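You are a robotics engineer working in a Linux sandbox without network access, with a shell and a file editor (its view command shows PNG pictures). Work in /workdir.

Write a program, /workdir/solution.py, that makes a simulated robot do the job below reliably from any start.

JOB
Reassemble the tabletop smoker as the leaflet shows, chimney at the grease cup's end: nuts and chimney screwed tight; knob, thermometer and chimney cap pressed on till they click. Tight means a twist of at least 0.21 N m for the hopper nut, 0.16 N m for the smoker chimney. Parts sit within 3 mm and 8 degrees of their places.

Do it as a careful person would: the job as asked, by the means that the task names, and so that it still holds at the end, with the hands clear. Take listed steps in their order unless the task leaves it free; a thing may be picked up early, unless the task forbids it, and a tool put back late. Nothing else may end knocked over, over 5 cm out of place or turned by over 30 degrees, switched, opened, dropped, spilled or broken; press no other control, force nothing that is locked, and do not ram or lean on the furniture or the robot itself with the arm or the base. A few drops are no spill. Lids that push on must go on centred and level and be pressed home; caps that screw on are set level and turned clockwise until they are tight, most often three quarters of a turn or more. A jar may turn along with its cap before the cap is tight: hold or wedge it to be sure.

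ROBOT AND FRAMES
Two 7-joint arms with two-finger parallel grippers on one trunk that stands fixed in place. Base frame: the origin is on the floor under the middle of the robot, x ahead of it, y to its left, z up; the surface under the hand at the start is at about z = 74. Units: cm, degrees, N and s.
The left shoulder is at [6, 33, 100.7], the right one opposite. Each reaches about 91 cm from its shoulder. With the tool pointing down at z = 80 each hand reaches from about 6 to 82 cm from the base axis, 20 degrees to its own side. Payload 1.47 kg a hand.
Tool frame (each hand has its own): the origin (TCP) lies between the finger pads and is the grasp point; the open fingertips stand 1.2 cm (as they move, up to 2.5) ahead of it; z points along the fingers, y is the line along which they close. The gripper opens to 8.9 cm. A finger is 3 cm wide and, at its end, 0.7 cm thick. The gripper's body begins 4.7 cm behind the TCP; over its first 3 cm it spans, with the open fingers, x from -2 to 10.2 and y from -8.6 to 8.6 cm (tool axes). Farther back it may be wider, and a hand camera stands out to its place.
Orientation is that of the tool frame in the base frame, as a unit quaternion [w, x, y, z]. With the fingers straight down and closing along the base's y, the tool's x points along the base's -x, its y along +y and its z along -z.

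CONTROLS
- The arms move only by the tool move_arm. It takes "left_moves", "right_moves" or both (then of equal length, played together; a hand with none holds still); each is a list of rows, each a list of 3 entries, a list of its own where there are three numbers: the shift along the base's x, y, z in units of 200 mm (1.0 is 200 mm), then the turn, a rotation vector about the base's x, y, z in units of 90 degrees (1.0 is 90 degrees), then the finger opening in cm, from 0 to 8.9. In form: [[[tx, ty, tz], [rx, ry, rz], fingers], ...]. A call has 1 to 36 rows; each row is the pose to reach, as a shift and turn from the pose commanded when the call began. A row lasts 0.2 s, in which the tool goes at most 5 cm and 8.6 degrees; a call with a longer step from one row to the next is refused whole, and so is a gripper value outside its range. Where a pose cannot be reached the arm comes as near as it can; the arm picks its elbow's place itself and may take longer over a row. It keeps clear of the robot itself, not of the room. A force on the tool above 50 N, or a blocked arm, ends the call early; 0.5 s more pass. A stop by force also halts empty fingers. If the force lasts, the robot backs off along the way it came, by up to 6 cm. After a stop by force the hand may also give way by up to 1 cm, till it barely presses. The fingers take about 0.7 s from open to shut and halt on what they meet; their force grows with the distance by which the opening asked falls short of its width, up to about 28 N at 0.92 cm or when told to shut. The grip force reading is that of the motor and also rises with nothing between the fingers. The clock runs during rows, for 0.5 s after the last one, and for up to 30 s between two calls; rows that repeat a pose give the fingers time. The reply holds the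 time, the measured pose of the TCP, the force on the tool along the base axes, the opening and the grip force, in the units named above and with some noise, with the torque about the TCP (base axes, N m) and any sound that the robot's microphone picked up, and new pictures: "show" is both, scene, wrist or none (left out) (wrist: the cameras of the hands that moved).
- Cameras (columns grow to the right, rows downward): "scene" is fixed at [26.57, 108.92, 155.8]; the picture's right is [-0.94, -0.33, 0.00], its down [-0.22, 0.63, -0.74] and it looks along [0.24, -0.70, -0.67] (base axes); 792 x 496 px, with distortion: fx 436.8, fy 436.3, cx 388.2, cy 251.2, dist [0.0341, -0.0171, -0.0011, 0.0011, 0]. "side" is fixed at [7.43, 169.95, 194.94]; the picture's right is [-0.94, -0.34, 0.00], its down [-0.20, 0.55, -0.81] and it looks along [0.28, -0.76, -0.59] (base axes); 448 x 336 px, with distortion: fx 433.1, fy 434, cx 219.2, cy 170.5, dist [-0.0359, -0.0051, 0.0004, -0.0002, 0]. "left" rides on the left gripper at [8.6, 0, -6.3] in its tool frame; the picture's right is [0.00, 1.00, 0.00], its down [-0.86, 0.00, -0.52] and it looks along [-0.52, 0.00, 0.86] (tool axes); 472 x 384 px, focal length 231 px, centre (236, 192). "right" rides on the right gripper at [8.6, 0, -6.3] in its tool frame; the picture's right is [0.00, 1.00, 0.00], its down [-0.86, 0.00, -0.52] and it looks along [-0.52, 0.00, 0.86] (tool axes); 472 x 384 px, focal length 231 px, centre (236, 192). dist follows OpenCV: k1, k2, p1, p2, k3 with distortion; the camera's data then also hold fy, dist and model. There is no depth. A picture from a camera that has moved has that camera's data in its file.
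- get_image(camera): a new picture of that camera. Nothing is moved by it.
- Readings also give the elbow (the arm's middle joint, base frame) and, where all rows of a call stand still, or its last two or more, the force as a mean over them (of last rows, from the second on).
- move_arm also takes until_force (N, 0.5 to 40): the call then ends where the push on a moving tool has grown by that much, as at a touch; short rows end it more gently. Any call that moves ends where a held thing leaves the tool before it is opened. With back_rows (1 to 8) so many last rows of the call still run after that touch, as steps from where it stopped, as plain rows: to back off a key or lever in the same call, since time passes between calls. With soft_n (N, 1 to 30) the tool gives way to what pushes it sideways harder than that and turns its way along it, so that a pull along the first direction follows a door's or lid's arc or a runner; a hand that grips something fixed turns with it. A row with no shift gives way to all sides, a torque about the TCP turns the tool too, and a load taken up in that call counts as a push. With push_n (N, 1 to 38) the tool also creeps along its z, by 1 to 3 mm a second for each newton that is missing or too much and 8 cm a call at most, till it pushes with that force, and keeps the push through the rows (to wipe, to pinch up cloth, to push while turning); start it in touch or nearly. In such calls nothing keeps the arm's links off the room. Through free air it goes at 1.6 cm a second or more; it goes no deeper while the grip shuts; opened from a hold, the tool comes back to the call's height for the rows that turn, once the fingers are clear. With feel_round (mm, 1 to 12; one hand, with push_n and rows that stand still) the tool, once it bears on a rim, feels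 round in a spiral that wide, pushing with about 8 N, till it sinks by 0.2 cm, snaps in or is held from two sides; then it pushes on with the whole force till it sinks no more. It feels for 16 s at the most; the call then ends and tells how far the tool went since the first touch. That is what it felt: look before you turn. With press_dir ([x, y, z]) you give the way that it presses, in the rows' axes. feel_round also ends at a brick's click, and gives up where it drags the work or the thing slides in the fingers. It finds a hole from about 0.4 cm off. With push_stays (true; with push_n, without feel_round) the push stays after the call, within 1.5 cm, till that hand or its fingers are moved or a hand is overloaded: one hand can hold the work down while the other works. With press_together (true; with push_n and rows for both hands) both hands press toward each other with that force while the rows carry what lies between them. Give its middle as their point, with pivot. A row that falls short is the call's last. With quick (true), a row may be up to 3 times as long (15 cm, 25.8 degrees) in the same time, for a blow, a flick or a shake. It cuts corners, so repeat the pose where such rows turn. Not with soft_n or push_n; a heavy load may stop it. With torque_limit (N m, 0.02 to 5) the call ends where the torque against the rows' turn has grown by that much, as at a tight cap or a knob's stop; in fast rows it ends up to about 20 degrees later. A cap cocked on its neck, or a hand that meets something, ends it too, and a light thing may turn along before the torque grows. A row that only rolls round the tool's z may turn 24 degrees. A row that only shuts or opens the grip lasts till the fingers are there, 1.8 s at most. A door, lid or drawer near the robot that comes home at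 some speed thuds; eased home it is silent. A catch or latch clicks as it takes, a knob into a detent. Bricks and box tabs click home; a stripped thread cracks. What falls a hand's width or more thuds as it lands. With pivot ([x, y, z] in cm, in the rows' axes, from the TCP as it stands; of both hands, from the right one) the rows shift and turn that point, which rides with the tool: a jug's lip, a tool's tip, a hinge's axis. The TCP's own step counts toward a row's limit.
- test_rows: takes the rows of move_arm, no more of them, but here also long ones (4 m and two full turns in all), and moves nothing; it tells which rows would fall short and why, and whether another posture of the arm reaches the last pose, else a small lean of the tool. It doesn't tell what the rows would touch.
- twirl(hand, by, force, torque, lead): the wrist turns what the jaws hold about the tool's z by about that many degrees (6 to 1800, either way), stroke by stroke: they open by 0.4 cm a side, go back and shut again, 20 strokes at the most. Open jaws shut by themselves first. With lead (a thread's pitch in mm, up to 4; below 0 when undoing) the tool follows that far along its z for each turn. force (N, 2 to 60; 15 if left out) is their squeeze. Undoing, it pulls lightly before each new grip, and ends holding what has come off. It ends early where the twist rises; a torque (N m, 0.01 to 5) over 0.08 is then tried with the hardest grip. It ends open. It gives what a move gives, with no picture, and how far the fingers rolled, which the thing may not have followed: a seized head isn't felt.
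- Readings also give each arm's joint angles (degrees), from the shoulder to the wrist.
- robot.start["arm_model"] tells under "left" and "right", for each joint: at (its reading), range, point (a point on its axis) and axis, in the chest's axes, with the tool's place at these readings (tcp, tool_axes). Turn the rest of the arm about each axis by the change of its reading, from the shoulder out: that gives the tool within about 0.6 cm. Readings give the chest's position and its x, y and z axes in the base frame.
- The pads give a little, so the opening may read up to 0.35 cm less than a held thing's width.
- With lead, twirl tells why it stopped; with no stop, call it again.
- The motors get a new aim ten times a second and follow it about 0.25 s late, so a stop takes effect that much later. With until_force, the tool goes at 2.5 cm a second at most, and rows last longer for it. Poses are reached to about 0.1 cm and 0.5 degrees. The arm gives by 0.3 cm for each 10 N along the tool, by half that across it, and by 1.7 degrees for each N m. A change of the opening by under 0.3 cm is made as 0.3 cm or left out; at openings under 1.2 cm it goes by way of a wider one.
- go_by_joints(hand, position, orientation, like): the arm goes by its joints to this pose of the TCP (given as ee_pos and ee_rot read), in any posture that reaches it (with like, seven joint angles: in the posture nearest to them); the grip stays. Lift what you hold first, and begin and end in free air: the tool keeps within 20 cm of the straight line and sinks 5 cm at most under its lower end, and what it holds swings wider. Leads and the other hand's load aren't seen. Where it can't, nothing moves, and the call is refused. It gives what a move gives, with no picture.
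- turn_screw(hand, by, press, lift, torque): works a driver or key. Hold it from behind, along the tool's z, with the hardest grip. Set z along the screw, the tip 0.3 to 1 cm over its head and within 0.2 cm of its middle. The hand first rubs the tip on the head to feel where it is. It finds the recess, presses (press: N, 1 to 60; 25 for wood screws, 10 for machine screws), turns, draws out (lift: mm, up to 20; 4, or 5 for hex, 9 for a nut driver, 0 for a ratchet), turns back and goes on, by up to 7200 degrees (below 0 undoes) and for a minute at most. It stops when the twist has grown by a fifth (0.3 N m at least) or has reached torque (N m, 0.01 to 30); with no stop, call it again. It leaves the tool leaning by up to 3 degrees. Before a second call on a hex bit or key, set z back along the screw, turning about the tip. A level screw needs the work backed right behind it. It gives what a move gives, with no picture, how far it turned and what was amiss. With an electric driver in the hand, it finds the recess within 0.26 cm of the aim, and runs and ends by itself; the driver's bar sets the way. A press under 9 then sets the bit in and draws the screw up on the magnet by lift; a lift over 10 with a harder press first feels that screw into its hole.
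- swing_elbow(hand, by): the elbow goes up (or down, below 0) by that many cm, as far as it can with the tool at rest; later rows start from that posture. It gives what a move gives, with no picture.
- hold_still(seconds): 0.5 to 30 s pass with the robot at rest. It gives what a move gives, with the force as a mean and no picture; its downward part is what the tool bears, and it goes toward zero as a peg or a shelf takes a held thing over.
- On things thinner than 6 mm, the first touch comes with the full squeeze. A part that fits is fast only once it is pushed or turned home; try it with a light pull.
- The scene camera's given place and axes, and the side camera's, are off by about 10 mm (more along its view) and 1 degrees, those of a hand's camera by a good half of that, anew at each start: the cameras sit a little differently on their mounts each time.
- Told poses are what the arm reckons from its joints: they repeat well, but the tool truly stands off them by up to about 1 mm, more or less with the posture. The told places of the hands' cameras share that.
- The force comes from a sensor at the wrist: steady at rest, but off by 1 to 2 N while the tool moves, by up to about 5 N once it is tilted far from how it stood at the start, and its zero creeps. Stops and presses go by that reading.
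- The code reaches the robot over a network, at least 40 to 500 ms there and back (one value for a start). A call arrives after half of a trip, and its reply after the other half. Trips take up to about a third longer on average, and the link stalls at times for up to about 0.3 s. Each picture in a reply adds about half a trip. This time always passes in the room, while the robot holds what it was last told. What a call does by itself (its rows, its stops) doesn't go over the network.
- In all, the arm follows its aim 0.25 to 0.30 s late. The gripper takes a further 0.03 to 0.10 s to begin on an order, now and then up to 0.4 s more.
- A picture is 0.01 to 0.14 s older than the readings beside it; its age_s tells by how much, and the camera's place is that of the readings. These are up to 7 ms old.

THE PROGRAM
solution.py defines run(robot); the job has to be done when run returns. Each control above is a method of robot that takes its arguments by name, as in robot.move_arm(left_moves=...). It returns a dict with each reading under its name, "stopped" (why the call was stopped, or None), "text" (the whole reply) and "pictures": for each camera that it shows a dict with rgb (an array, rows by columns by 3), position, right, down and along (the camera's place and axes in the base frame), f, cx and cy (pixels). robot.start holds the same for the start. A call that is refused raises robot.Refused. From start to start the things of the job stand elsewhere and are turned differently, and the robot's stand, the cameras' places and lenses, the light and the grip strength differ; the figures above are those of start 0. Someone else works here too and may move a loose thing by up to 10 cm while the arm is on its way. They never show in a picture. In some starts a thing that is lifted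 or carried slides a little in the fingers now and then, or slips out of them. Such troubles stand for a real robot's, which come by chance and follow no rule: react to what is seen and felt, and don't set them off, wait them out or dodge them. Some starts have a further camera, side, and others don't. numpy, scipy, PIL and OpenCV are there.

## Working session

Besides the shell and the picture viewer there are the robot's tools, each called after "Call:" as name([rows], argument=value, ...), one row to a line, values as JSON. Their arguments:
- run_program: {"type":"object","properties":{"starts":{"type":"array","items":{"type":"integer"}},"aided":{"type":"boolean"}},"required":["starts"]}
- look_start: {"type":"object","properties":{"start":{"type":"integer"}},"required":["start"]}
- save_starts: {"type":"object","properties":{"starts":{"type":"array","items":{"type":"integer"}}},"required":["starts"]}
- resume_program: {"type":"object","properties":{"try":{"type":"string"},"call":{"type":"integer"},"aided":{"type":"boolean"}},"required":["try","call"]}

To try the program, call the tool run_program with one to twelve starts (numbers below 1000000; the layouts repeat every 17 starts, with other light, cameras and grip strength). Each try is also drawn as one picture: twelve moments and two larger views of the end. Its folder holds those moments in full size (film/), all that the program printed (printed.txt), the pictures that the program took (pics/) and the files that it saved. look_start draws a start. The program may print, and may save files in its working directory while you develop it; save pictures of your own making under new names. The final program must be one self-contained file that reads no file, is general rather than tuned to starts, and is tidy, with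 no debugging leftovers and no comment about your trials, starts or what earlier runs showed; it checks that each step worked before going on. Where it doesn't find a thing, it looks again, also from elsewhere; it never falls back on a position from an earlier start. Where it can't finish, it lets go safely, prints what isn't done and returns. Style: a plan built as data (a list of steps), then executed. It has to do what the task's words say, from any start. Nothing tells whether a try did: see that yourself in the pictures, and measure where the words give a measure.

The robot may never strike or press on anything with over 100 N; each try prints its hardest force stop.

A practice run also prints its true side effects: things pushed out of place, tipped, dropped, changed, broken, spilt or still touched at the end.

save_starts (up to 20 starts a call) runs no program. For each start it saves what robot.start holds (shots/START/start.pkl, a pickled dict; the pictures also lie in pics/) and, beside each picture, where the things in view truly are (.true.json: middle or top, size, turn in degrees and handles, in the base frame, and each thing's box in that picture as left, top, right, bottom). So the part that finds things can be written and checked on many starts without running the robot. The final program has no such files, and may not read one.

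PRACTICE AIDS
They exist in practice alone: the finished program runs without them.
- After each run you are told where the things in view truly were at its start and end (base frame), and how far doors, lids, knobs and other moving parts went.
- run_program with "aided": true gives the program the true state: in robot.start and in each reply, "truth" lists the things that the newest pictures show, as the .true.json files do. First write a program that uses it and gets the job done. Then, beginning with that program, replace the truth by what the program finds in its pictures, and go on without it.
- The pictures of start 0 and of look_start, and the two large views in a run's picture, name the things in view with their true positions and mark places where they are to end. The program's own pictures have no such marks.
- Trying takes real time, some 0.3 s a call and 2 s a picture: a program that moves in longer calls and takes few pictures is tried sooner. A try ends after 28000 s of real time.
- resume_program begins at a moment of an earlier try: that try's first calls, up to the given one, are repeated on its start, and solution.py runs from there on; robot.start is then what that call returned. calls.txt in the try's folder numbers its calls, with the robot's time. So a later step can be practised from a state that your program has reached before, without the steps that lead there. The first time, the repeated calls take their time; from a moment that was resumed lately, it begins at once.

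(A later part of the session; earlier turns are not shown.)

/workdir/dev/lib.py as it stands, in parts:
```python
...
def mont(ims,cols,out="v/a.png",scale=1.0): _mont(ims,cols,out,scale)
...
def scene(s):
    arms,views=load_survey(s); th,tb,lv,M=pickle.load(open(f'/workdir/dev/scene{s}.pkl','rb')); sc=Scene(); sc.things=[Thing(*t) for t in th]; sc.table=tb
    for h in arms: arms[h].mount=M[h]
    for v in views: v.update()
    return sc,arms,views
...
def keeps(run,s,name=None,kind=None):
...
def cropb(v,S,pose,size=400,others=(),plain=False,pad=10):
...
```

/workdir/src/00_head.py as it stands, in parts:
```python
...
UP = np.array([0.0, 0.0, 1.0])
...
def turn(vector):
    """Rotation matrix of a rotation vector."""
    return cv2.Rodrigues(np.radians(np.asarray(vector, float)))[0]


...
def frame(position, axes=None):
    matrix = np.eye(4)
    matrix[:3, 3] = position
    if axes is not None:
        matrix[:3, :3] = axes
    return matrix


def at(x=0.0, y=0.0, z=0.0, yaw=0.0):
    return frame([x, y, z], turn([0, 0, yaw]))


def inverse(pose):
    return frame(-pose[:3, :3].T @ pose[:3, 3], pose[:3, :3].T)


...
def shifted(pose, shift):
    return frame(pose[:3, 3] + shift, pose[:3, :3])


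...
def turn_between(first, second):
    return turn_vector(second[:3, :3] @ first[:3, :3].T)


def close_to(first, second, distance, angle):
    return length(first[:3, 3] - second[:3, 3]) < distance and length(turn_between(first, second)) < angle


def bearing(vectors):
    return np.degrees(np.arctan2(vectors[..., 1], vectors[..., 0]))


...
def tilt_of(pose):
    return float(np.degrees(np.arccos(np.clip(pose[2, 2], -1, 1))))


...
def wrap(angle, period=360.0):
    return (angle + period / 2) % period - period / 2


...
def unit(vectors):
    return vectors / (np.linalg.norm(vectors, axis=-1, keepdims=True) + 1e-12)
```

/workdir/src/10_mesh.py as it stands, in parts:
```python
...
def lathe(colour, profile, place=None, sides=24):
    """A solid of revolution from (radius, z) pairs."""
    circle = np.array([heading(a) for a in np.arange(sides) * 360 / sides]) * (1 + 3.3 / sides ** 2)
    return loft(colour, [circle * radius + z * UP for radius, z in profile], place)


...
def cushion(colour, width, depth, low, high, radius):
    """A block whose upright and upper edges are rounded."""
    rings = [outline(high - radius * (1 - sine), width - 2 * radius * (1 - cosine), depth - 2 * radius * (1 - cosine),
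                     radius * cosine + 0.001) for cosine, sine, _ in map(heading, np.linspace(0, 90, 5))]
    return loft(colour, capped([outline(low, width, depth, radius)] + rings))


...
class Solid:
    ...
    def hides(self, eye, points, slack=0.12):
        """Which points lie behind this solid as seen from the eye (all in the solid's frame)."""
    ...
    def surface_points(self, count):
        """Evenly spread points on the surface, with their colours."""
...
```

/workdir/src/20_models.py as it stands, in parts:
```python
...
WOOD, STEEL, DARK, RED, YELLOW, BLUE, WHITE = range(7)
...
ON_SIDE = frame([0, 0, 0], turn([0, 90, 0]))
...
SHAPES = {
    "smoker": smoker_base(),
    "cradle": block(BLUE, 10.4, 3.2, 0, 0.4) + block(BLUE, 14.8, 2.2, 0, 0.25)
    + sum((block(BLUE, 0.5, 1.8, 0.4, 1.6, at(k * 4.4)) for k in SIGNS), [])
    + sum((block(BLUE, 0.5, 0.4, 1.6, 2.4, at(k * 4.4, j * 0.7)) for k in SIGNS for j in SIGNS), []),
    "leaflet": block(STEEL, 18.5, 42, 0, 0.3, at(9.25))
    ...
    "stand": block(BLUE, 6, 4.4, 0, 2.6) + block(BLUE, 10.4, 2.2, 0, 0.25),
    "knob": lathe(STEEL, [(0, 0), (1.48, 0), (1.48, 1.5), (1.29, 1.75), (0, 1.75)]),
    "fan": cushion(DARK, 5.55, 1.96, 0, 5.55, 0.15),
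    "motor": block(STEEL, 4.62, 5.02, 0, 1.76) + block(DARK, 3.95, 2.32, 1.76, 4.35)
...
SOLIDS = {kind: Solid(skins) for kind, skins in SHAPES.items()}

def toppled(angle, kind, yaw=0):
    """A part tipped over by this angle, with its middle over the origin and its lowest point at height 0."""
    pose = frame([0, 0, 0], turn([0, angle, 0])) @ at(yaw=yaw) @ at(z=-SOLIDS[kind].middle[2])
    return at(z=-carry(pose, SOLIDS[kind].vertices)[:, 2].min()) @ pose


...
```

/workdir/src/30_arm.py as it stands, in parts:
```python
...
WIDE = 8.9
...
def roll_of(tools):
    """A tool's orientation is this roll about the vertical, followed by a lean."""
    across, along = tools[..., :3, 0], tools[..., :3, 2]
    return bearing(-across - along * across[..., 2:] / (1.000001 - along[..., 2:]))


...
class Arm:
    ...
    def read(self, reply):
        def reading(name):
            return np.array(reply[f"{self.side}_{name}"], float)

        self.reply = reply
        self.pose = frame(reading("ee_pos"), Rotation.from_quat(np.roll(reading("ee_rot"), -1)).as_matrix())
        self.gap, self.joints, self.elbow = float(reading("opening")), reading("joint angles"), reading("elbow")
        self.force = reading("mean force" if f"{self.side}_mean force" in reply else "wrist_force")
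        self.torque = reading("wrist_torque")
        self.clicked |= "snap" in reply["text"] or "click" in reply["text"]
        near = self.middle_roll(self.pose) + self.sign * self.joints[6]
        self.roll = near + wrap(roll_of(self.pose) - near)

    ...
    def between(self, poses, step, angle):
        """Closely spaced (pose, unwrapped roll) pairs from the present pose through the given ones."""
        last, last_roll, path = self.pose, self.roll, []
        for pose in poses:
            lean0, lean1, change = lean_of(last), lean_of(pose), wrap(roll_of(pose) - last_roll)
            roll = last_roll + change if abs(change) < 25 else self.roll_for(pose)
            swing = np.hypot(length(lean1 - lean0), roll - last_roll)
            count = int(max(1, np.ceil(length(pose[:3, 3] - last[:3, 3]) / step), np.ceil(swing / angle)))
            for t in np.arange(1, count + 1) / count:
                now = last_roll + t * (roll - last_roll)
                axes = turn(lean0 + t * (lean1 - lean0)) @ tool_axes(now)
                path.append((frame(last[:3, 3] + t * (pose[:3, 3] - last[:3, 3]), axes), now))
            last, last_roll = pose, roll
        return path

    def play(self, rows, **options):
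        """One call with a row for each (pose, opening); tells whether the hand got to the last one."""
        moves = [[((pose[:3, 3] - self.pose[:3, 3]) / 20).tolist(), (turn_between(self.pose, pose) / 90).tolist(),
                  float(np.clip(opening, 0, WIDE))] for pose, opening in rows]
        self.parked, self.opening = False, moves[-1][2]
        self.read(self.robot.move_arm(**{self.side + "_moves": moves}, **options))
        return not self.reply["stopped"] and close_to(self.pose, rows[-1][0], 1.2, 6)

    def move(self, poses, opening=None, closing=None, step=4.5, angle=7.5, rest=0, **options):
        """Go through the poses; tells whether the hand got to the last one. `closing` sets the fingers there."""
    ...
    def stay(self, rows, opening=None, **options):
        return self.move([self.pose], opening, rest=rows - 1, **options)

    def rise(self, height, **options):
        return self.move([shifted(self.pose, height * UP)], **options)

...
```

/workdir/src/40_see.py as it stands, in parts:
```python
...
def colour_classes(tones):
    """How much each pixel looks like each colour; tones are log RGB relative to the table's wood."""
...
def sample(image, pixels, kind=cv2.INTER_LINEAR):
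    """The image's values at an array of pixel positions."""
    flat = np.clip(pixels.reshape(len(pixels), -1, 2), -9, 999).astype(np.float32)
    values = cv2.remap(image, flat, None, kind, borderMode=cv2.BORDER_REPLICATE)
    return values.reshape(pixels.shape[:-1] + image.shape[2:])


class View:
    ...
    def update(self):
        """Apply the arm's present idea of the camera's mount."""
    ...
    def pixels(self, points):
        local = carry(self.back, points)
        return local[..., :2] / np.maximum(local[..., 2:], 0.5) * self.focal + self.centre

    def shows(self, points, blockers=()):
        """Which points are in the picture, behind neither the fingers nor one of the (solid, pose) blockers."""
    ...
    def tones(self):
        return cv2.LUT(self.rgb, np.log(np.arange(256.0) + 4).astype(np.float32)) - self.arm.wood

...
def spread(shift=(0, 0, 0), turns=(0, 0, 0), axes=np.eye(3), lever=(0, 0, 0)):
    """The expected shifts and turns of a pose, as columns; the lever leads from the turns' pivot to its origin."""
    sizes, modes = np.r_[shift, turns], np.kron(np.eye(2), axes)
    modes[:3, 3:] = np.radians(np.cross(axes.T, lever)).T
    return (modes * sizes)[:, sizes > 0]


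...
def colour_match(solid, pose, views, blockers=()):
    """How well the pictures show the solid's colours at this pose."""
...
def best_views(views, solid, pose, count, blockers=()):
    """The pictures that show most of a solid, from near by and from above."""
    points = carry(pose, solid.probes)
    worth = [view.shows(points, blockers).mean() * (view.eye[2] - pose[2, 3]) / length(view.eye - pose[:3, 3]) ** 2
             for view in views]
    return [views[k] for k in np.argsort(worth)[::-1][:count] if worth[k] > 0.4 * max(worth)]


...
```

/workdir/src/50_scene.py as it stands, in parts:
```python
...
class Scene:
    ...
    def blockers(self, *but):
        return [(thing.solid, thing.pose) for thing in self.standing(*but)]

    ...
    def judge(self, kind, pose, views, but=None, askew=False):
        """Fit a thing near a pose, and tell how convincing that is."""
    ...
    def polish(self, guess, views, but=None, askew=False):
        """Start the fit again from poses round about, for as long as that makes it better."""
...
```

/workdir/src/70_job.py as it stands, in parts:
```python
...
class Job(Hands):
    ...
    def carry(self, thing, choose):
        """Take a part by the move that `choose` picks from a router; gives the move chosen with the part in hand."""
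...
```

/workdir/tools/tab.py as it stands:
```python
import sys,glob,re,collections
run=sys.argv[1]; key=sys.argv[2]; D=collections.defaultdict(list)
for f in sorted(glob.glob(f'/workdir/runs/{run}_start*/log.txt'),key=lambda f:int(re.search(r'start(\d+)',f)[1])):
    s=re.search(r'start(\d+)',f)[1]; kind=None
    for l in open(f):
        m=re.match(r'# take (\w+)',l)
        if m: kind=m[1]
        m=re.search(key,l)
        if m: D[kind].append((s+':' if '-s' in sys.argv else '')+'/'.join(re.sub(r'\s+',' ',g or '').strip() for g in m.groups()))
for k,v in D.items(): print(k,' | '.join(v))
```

View /workdir/v/a.png

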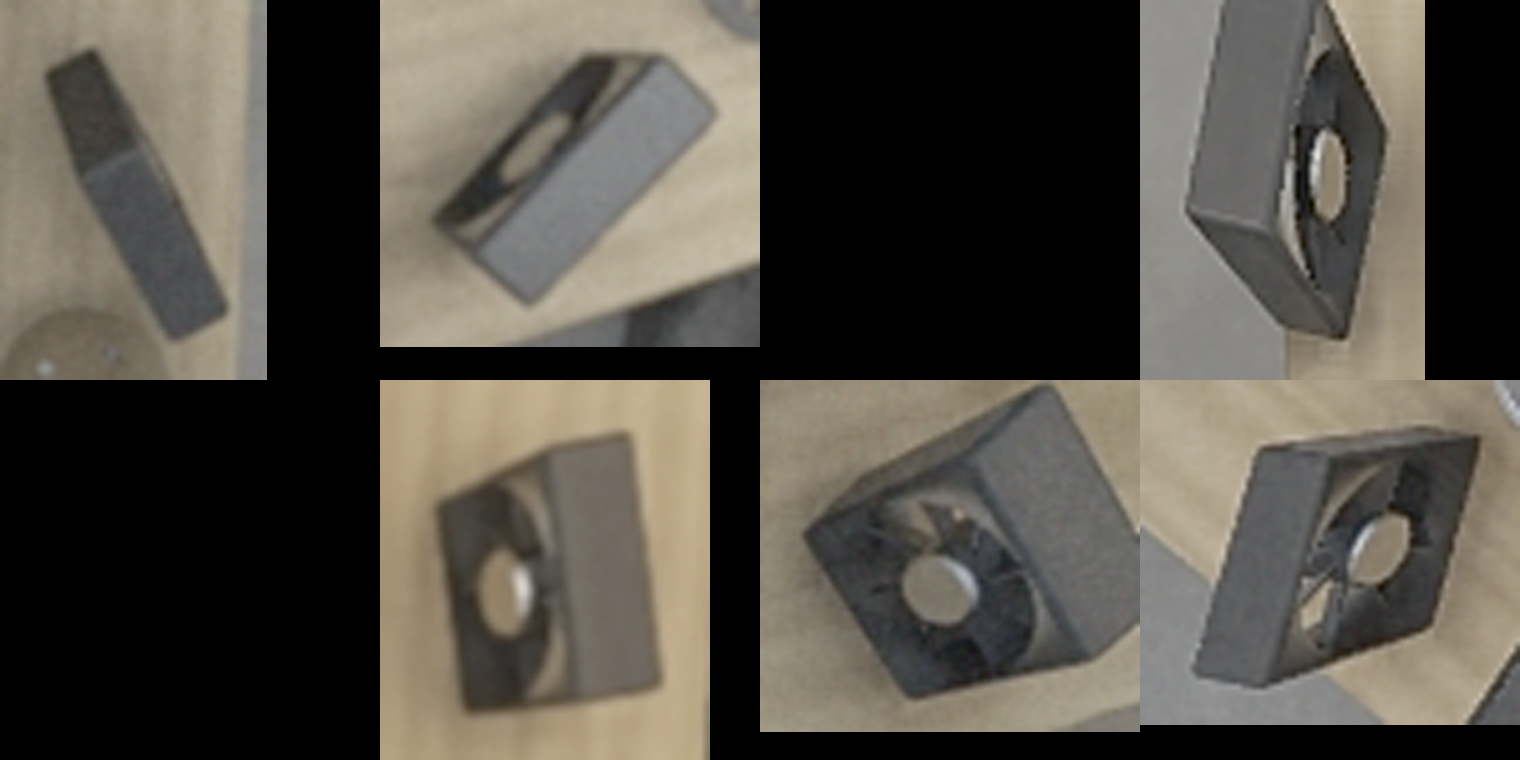

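```bash
cd /workdir && tail -qn1 runs/014_start*/printed.txt | tr '\n' ';'; for s in 34 45 47; do tail -n1 runs/014_start$s/log.txt | cut -c1-80; done; cat > dev/t.py <<'E'
from dev.lib import *
import sys,re
def in_hand(K,view,hold,kind,starts):
    S=SOLIDS[kind]; pose=view.tool@hold; closing=view.tool[:3,1]; level=unit(np.cross(closing,UP)); down=np.cross(level,closing)
    swing=(5,6,.3) if kind=='hood' else (0,3*(S.radius>4.5),0)
    c=GRIPS[kind][0].centre
    lever=pose[:3,3]-carry(pose,c)
    fr=spread((.06,.03,.15),swing,np.array([level,closing,np.cross(level,closing)]).T,lever)
    out=[]
    for s in starts:
        p=shifted(pose,-s*UP)
        for _ in range(2): p,e=fit(S,p,[view],fr,K.scene.blockers(K.thing))
        out.append((e,p,colour_match(S,p,[view])))
    return out
for s in map(int,sys.argv[1:]):
    txt=[]
    for K in keeps('014',s,'grip,seat'):
        kind=K.thing.kind
        if K.name=='grip':
            e0,p,c0=in_hand(K,K.views[0],K.hold,kind,[0])[0]; seen=inverse(K.views[0].tool)@p; first=True; continue
        if not first: continue
        first=False
        r=[]
        for v in K.views:
            o=in_hand(K,v,seen,kind,(0,.4,.8,1.2)); z0=(v.tool@seen)[2,3]
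            b=max(o[1:],key=score_of)
            r.append('%.2f@%.2f'%(o[0][0],z0-o[0][1][2,3])+(' ->%.2f@%.2f'%(b[0],z0-b[1][2,3]) if b[0]>o[0][0]-.08 and abs(b[1][2,3]-o[0][1][2,3])>.15 else ''))
        if any('->' in x for x in r) or any(abs(float(x.split('@')[1][:5]))>.1 for x in r): print(s,kind,'%.2f'%e0,' | '.join(r),flush=True)
E
export OMP_NUM_THREADS=1; (python -m dev.t 34 36 37 39 40 41 42 46 > /tmp/a.txt 2>&1 & python -m dev.t 45 47 49 50 > /tmp/b.txt 2>&1; wait); cat /tmp/a.txt /tmp/b.txt; python tools/tab.py 014 'SEAT \w+ short (\S+)' -s | cut -c1-400
```

```text
real 1364 cpu 68;real 960 cpu 40;real 779 cpu 72;real 1372 cpu 54;real 689 cpu 77;real 1173 cpu 78;real 1182 cpu 67;real 4288 cpu 146;real 573 cpu 34;real 1440 cpu 52;real 632 cpu 33;real 1323 cpu 114;434 [1364] move_arm {'right_moves': 12, 'quick': True} time_s: 876.4 | ee_pos: [
1066 [4288] move_arm {'right_moves': 1, 'quick': True} time_s: 2410.6 | ee_pos: 
455 [1440] move_arm {'right_moves': 10, 'quick': True} time_s: 947.9 | ee_pos: [
34 fan 0.69 0.49@0.05 ->0.44@0.28 | 0.53@-0.07
34 hopper 0.64 0.55@0.12 | 0.56@0.09
36 hopper 0.67 0.62@0.14 | 0.62@0.17
37 motor 0.57 0.54@0.43 | 0.58@0.39
37 hopper 0.59 0.54@0.13 | 0.52@0.05
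39 fan 0.75 0.45@0.02 | 0.39@-0.05 ->0.38@0.34
39 fan 0.49 0.59@-0.06 ->0.59@0.39 | 0.51@-0.03
39 fan 0.28 0.32@-0.05 ->0.29@0.33 | 0.34@0.01 ->0.36@1.25
39 motor 0.59 0.60@-0.02 | 0.65@-0.12
39 hopper 0.49 0.43@0.87 | 0.46@0.73
40 fan 0.74 0.47@0.01 | 0.62@-0.17
40 hopper 0.49 0.50@0.19 | 0.52@0.15
41 fan 0.59 0.31@0.13 | 0.46@-0.19 ->0.45@1.25
41 fan 0.55 0.61@-0.03 ->0.62@0.37 | 0.46@-0.11
41 fan 0.50 0.59@-0.08 ->0.61@0.36 | 0.50@-0.02
41 hopper 0.47 0.42@0.16 | 0.44@0.11
45 cup 0.53 0.61@0.20 | 0.52@0.17
45 baffle 0.59 0.41@0.44 | 0.41@0.44 ->0.60@0.86
45 pan 0.67 0.54@0.83 | 0.67@0.30
47 fan 0.83 0.41@-0.05 ->0.57@1.25 | 0.41@0.01 ->0.58@1.19
47 fan 0.71 0.53@0.32 | 0.61@0.33
47 motor 0.47 0.46@0.12 | 0.57@0.08
49 hopper 0.57 0.55@0.12 | 0.53@0.13
50 fan 0.63 0.73@-0.13 ->0.70@0.07 | 0.57@0.02 ->0.65@1.21
50 hopper 0.65 0.60@0.23 | 0.58@0.20
knob 34:0.89 | 36:0.13 | 37:0.07 | 39:1.03 | 40:0.11 | 41:1.16 | 42:0.08 | 45:1.13 | 46:0.17 | 47:0.08 | 49:0.16 | 50:1.03
fan 34:0.08 | 34:0.63 | 34:0.64 | 34:0.02 | 34:0.94 | 36:-0.07 | 36:1.00 | 36:1.04 | 37:0.02 | 39:0.94 | 39:0.49 | 39:0.55 | 40:-0.12 | 41:0.14 | 41:0.55 | 41:-0.21 | 41:0.47 | 42:0.01 | 42:0.89 | 42:0.92 | 45:0.01 | 47:1.42 | 47:2.40 | 47:0.00 | 50:0.02 | 50:1.45 | 50:1.57 | 50:0.01
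motor 34:0.77 | 36:0.17 | 37:-0.00 | 39:0.09 | 40:0.01 | 41:-0.05 | 42:-0.04 | 45:-0.05 | 46:0.01 | 47:0.04 | 49:0.02 | 50:-0.07
auger 34:-0.05 | 39:-0.04 | 42:-0.05 | 45:-0.05 | 46:0.05 | 49:-0.01 | 50:-0.02
hopper 34:-0.04 | 36:-0.11 | 37:-0.06 | 39:-0.15 | 40:-0.18 | 41:-0.04 | 42:-0.03 | 45:0.01 | 46:-0.03 | 47:-0.01 | 49:-0.13 | 50:-0.21
nut 34:1.76 | 36:1.85 | 37:0.80 | 39:0.78 | 39:0.84 | 40:0.76 | 41:0.74 | 42:0.81 | 45:1.61 | 45:0.67 | 46:0.81 | 47:1.69 | 47:0.80 | 49:0.91 | 50:0.90
guard 45:0.02
cover 45:-0.15
cup 45:-0.19
pot 45:0.07
plate 45:-0.08
baffle 45:0.34 | 45:0.34 | 45:-0.04
pan 45:0.36
grate 45:0.07 | 45:0.15 | 45:0.22 | 45:0.17
hood 45:0.04
thermometer 45:2.03
chimney 45:1.20
```

```bash
cd /workdir && python tools/tab.py 014 'SEARCH \w+ (\w)\w+ short (\S+) (.*)' -s | cut -c1-1500; python tools/tab.py 012 'SEARCH \w+ (\w)\w+ short (\S+) (.*)' -s | cut -c1-900; grep -h "feel_round" runs/014_start{34,39,41,45,50}/log.txt | grep -v '^#' | sed 's/.*joint angles[^|]*|//' | cut -c1-330 | head -12
```

```text
knob 34:t/1.16/[ 0.36 -0.08] | 34:f/0.07/[0.1 0.15] | 39:t/1.09/[ 0.31 -0.02] | 39:f/0.01/[-0.07 -0.07] | 41:t/0.39/[0.2 0.06] | 45:t/1.18/[ 0.34 -0.02] | 45:f/0.09/[-0.06 -0.08] | 50:t/0.29/[-0.04 0.06]
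fan 34:t/0.93/[ 0.12 -0.05] | 34:f/0.62/[-0.06 0.1 ] | 34:t/0.95/[ 0.09 -0.06] | 34:f/0.64/[0.04 0.05] | 34:t/0.03/[-0.11 -0.07] | 36:t/1.44/[0.32 0.02] | 36:f/0.25/[-0.15 0.43] | 36:t/1.46/[ 0.35 -0.06] | 36:f/0.19/[-0.14 0.3 ] | 39:t/-0.06/[0.15 0.07] | 39:t/0.60/[ 0.17 -0.13] | 39:f/-0.09/[-0.03 -0.36] | 39:t/-0.53/[0.04 0.19] | 41:t/-0.17/[-0.05 -0.31] | 41:t/0.53/[ 0.16 -0.07] | 41:f/-0.17/[-0.01 -0.47] | 42:t/1.31/[ 0.13 -0.11] | 42:f/0.27/[-0.09 0.27] | 42:t/1.37/[ 0.17 -0.04] | 42:f/0.29/[-0.06 0.31] | 47:t/2.60/[ 0.42 -0.12] | 47:f/1.28/[-0.08 0.35] | 47:t/2.49/[ 0.34 -0.14] | 47:f/1.25/[-0.02 0.17] | 50:t/0.92/[ 0.23 -0.38] | 50:f/0.42/[-0.08 -0.23] | 50:t/0.49/[ 0.2 -0.22] | 50:f/0.44/[-0.12 -0.27]
motor 34:t/0.00/[-0.07 0.16]
nut 34:t/0.78/[-0.06 0.09] | 36:t/0.89/[-0.1 -0.18] | 45:t/0.02/[-0.13 -0.01] | 47:t/0.80/[-0.07 0.04]
baffle 45:t/0.52/[ 0.33 -0.05] | 45:f/0.35/[0.22 0.18] | 45:t/0.46/[ 0.28 -0.09] | 45:f/0.34/[-0.18 -0.13]
pan 45:t/0.36/[ 0.41 -0.14] | 45:f/0.28/[-0.19 -0.22]
chimney 45:t/0.76/[-0.07 0.13]
 the right tool went since the first touch: [0.04, 0.09, 0.0] | stopped in row 2 (right hand): it sank and bears again, or is held from two sides; the commanded pose is now the measured one
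 the right tool went since the first touch: [-0.08, 0.11, -0.03]
 the right tool went since the first touch: [0.03, 0.1, -0.01]
 the right tool went since the first touch: [-0.07, -0.07, 0.01] | stopped in row 2 (right hand): it sank and bears again, or is held from two sides; the commanded pose is now the measured one
 the right tool went since the first touch: [-0.07, -0.36, -0.57] | stopped in row 2 (right hand): it sank and bears again, or is held from two sides; the commanded pose is now the measured one
 the right tool went since the first touch: [-0.1, -0.51, -0.67] | stopped in row 2 (right hand): it sank and bears again, or is held from two sides; the commanded pose is now the measured one
 the right tool went since the first touch: [-0.06, -0.06, -0.03]
 the left tool went since the first touch: [0.09, 0.18, -0.05]
 the left tool went since the first touch: [-0.34, -0.07, -0.03]
 the left tool went since the first touch: [-0.25, -0.22, -0.05]
 the right tool went since the first touch: [-0.11, 0.08, -0.1]
 the right tool went since the first touch: [-0.17, -0.11, 0.0]
```

```bash
cd /workdir && cat > dev/t.py <<'E'
from dev.lib import *
flip=frame([0,0,6.55],turn([0,180,0]))
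ims=[]
for K in keeps('014',45,'take','chimney'):
    th=K.thing
    g=K.scene.polish(K.scene.judge('chimney',th.pose,K.views,th),K.views,th)
    f=K.scene.judge('chimney',g.pose@flip,K.views,th)
    print('take',round(tilt_of(th.pose)),'%.2f %.2f'%(g.score,f.score))
    ims+=[cropb(v,th.solid,g.pose,300,pad=25) for v in K.views]
for s in (34,36,37,39,40,41,42,45,46,47,49,50):
    K=keeps('014',s,'survey')[0]; th=K.scene.all('chimney')[0]
    g=K.scene.judge('chimney',th.pose,K.views,th); f=K.scene.judge('chimney',g.pose@flip,K.views,th)
    pin=np.array([[0,0,z] for z in np.linspace(7.0,8.3,8)]); r=[]
    for p in (g.pose,g.pose@flip):
        c=[colour_classes(sample(v.tones(),v.pixels(carry(p,pin))))[v.shows(carry(p,pin),K.scene.blockers(th))&~th.solid.hides(carry(inverse(p),v.eye),pin,.7)] for v in best_views(K.views,th.solid,th.pose,3,K.scene.blockers(th))]
        c=np.concatenate(c); r.append('%.2f/%.2f(%d)'%(c[:,STEEL].mean(),c[:,WOOD].mean(),len(c)))
    print(s,'%.2f %.2f'%(g.score,f.score),r)
    ims.append(cropb(best_views(K.views,th.solid,th.pose,1,K.scene.blockers(th))[0],th.solid,th.pose,300,pad=20))
mont(ims,6)
E
python -m dev.t
```

```text
take 90 0.41 0.43
take 0 0.04 0.04
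take 90 0.37 0.32
take 0 0.45 0.42
34 0.39 0.34 ['1.00/0.00(16)', '0.04/0.96(10)']
36 0.57 0.50 ['1.00/0.00(13)', '0.00/0.99(15)']
37 0.55 0.50 ['1.00/0.00(16)', '0.07/0.91(14)']
39 0.42 0.41 ['1.00/0.00(3)', 'nan/nan(0)']
40 0.57 0.52 ['1.00/0.00(16)', '0.00/0.96(14)']
41 0.38 0.42 ['0.05/0.94(14)', '1.00/0.00(15)']
42 0.36 0.31 ['1.00/0.00(16)', '0.01/0.99(10)']
45 0.38 0.43 ['0.04/0.92(14)', '1.00/0.00(13)']
46 0.56 0.42 ['1.00/0.00(8)', '0.10/0.82(15)']
47 0.41 0.37 ['1.00/0.00(8)', '1.00/0.00(3)']
49 0.42 0.48 ['0.05/0.91(14)', '1.00/0.00(12)']
50 0.54 0.47 ['1.00/0.00(16)', '0.01/0.99(15)']/workdir/dev/t.py:16: RuntimeWarning: Mean of empty slice.
  c=np.concatenate(c); r.append('%.2f/%.2f(%d)'%(c[:,STEEL].mean(),c[:,WOOD].mean(),len(c)))
numpy/_core/_methods.py:144: RuntimeWarning: invalid value encountered in divide
  ret = ret.dtype.type(ret / rcount)
```

View /workdir/v/a.png

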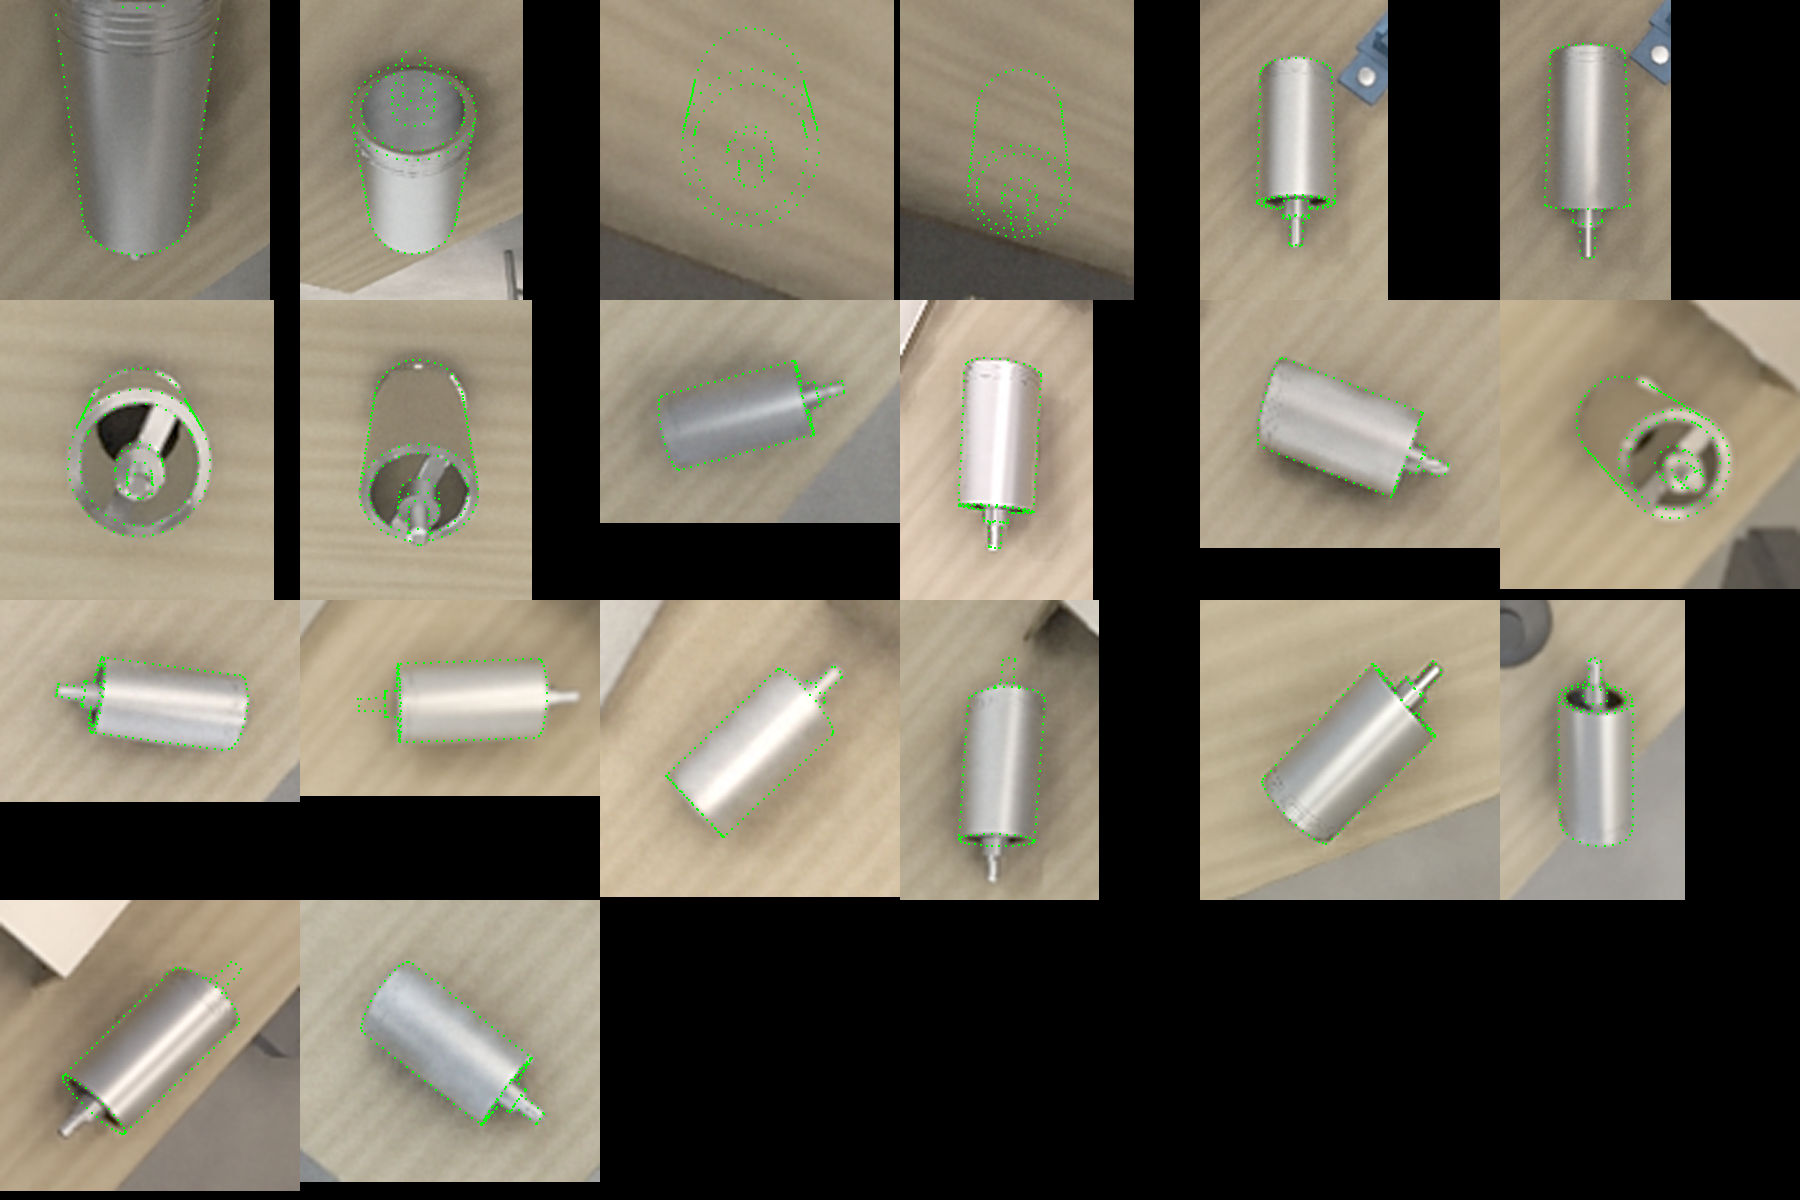

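```bash
cd /workdir && cp -r src src_014 && python - <<'E'
import re
def sub(f,a,b,n=1):
    s=open(f).read(); assert s.count(a)>=1,(f,a); open(f,'w').write(s.replace(a,b) if n==0 else s.replace(a,b,n))
# ---- models
f='src/20_models.py'
sub(f,'''    "knob": lathe(STEEL, [(0, 0), (1.48, 0), (1.48, 1.5), (1.29, 1.75), (0, 1.75)]),
    "fan": cushion(DARK, 5.55, 1.96, 0, 5.55, 0.15),''','''    "knob": lathe(STEEL, [(0, 1.1), (0.33, 1.1), (0.33, 0), (1.48, 0), (1.48, 1.5), (1.29, 1.75), (0, 1.75)]),
    "fan": cushion(DARK, 5.55, 1.96, 0, 5.55, 0.15) + rod(STEEL, 0.95, -1, 1, at(z=2.78, yaw=90) @ ON_SIDE),''')
s=open(f).read()
s=s[:s.index('def toppled(')]+'''def resting(solid, pose):
    """The pose, shifted so that the solid's middle is over the origin and its lowest point at height 0."""
    return shifted(pose, -np.r_[carry(pose, solid.middle)[:2], carry(pose, solid.vertices)[:, 2].min()])


def toppled(kind, angle, yaw=0):
    """A part tipped over by this angle, and the 360 degrees after which it looks the same."""
    return resting(SOLIDS[kind], frame([0, 0, 0], turn([0, angle, 0])) @ at(yaw=yaw)), 360


def tipping_angle(solid):
    """Let go at a smaller tilt than this, a solid falls back on its foot."""
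    heights = solid.vertices[:, 2] - solid.vertices[:, 2].min()
    return np.degrees(np.arctan2(np.abs(solid.vertices[heights < 0.05, :2]).max(0).min(), solid.probes[:, 2].mean()))


# How each thing may rest on the table, and after how many degrees of yaw it looks the same (0: always).
UPRIGHT = np.eye(4)
ROUND = ("knob", "nut", "cup", "pot", "plate", "thermometer", "chimney", "cap")
RESTS = {kind: [(UPRIGHT, 0 if kind in ROUND else 180)] for kind in SHAPES}
RESTS.update({kind: [(UPRIGHT, 360)] for kind in ("smoker", "hood")})
RESTS["leaflet"] = [(at(yaw=-40), 80)]
RESTS["chimney"].append(toppled("chimney", 90))
RESTS["auger"] = [(at(z=height), 180) for height in (1.3, 1.65, 2.0)]
# Further ways in which a part may lie after a fall.
FALLEN = {kind: [toppled(kind, 90)] for kind in ("cup", "pot", "knob", "nut")}
FALLEN.update({
    "thermometer": [toppled("thermometer", 56), (toppled("thermometer", 180)[0], 0)],
    "cap": [toppled("cap", 124), (toppled("cap", 180)[0], 0)],
    "plate": [toppled("plate", 118)],
    "fan": [toppled("fan", 90, 90)],
    "motor": [toppled("motor", 98), toppled("motor", 102, 90), toppled("motor", 180)],
    "guard": [toppled("guard", 156), toppled("guard", 135, 90)],
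    "hopper": [toppled("hopper", 90), toppled("hopper", 71), toppled("hopper", 180)]})
# Turns after which a part looks much the same.
ALIKE = {kind: frame(height * UP, turn([0, 180, 0]))
         for kind, height in (("chimney", 6.55), ("cup", 4.76), ("pot", 3.6), ("knob", 1.75), ("nut", 1.41))}
ALIKE["hood"] = at(yaw=180)
'''
open(f,'w').write(s)
# ---- arm
f='src/30_arm.py'
sub(f,'''        self.gap, self.joints, self.elbow =''','''        self.aim = self.pose
        self.gap, self.joints, self.elbow =''')
sub(f,'''from the present pose through the given ones."""
        last, last_roll, path = self.pose, self.roll, []''','''from the commanded pose through the given ones."""
        last, last_roll, path = self.aim, self.roll + wrap(roll_of(self.aim) - self.roll), []''')
sub(f,'''        moves = [[((pose[:3, 3] - self.pose[:3, 3]) / 20).tolist(), (turn_between(self.pose, pose) / 90).tolist(),
                  float(np.clip(opening, 0, WIDE))] for pose, opening in rows]
        self.parked, self.opening = False, moves[-1][2]
        self.read(self.robot.move_arm(**{self.side + "_moves": moves}, **options))
        return not self.reply["stopped"] and close_to(self.pose, rows[-1][0], 1.2, 6)
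''','''        moves = [[((pose[:3, 3] - self.aim[:3, 3]) / 20).tolist(), (turn_between(self.aim, pose) / 90).tolist(),
                  float(np.clip(opening, 0, WIDE))] for pose, opening in rows]
        self.parked, self.opening, last = False, moves[-1][2], rows[-1][0]
        self.read(self.robot.move_arm(**{self.side + "_moves": moves}, **options))
        arrived = not self.reply["stopped"] and close_to(self.pose, last, 1.2, 6)
        if arrived and not options.keys() & {"push_n", "show"}:
            self.aim = last
        elif "row's line" in self.reply["text"]:
            self.aim = shifted(last, (self.pose[2, 3] - last[2, 3]) * UP)
        return arrived
''')
sub(f,'self.move([self.pose], opening, rest=rows - 1','self.move([self.aim], opening, rest=rows - 1')
sub(f,'self.move([shifted(self.pose, height * UP)]','self.move([shifted(self.aim, height * UP)]')
E
cat > dev/t.py <<'E'
from dev.lib import *
from scipy.spatial import ConvexHull
for k,S in SOLIDS.items():
    if k in('smoker','leaflet','cradle','stand','auger'): continue
    com=S.surface_points(3000)[0].mean(0); H=ConvexHull(S.vertices); out={}
    eq=np.unique(H.equations.round(3),axis=0)
    for e in eq:
        n=e[:3]; on=S.vertices[np.abs(S.vertices@n+e[3])<.02]; p=com-n*(com@n+e[3])
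        a=unit(np.cross(n,[.3,.5,.8])); b=np.cross(n,a); P=np.c_[on@a,on@b].astype(np.float32)
        d=cv2.pointPolygonTest(cv2.convexHull(P),(float(p@a),float(p@b)),True)
        if d>0.02: out[(round(np.degrees(np.arccos(np.clip(-n[2],-1,1)))),0 if k in ROUND else round(abs(wrap(bearing(n),180))))]=round(d,1)
    print(k,'tip %.0f'%tipping_angle(S),out)
E
python -m dev.t
```

```text
knob tip 60 {(90, 0): 0.2, (0, 0): 1.5, (180, 0): 1.3}
fan tip 19 {(90, 0): 0.9, (90, 89): 0.7, (90, 90): 0.9, (89, 90): 1.0, (91, 90): 0.9, (0, 0): 1.0, (180, 0): 0.9}
motor tip 48 {(97, 0): 0.6, (104, 90): 1.0, (0, 0): 2.3, (180, 0): 0.8}
hopper tip 31 {(90, 0): 1.5, (71, 0): 0.3, (41, 90): 1.2, (0, 0): 3.3, (180, 0): 4.5}
nut tip 52 {(90, 0): 0.2, (0, 0): 1.0, (180, 0): 1.5}
guard tip 85 {(155, 0): 0.7, (135, 90): 0.3, (0, 0): 3.7, (180, 0): 0.2}
cover tip 80 {(148, 90): 0.1, (0, 0): 4.6, (180, 0): 1.2}
cup tip 47 {(90, 0): 0.3, (0, 0): 2.2, (180, 0): 2.2}
pot tip 62 {(90, 0): 0.4, (0, 0): 2.8, (180, 0): 2.8}
plate tip 75 {(118, 0): 0.2, (0, 0): 2.4, (180, 0): 0.5}
baffle tip 53 {(90, 0): 1.2, (90, 90): 1.2, (164, 90): 0.6, (0, 0): 4.9, (180, 0): 0.1}
pan tip 88 {(90, 0): 0.2, (90, 90): 0.2, (173, 90): 0.2, (0, 0): 7.8, (180, 0): 0.1}
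grate tip 87 {(90, 0): 0.1, (162, 0): 0.4, (90, 90): 0.1, (0, 0): 6.3, (180, 0): 0.2}
hood tip 68 {(90, 0): 3.1, (145, 90): 3.0, (0, 0): 9.2}
thermometer tip 5 {(90, 0): 0.3, (57, 0): 0.2, (0, 0): 0.2, (180, 0): 1.9}
chimney tip 27 {(90, 0): 0.2, (0, 0): 1.8, (180, 0): 0.3}
cap tip 77 {(126, 0): 0.2, (0, 0): 2.6, (180, 0): 1.0}
```

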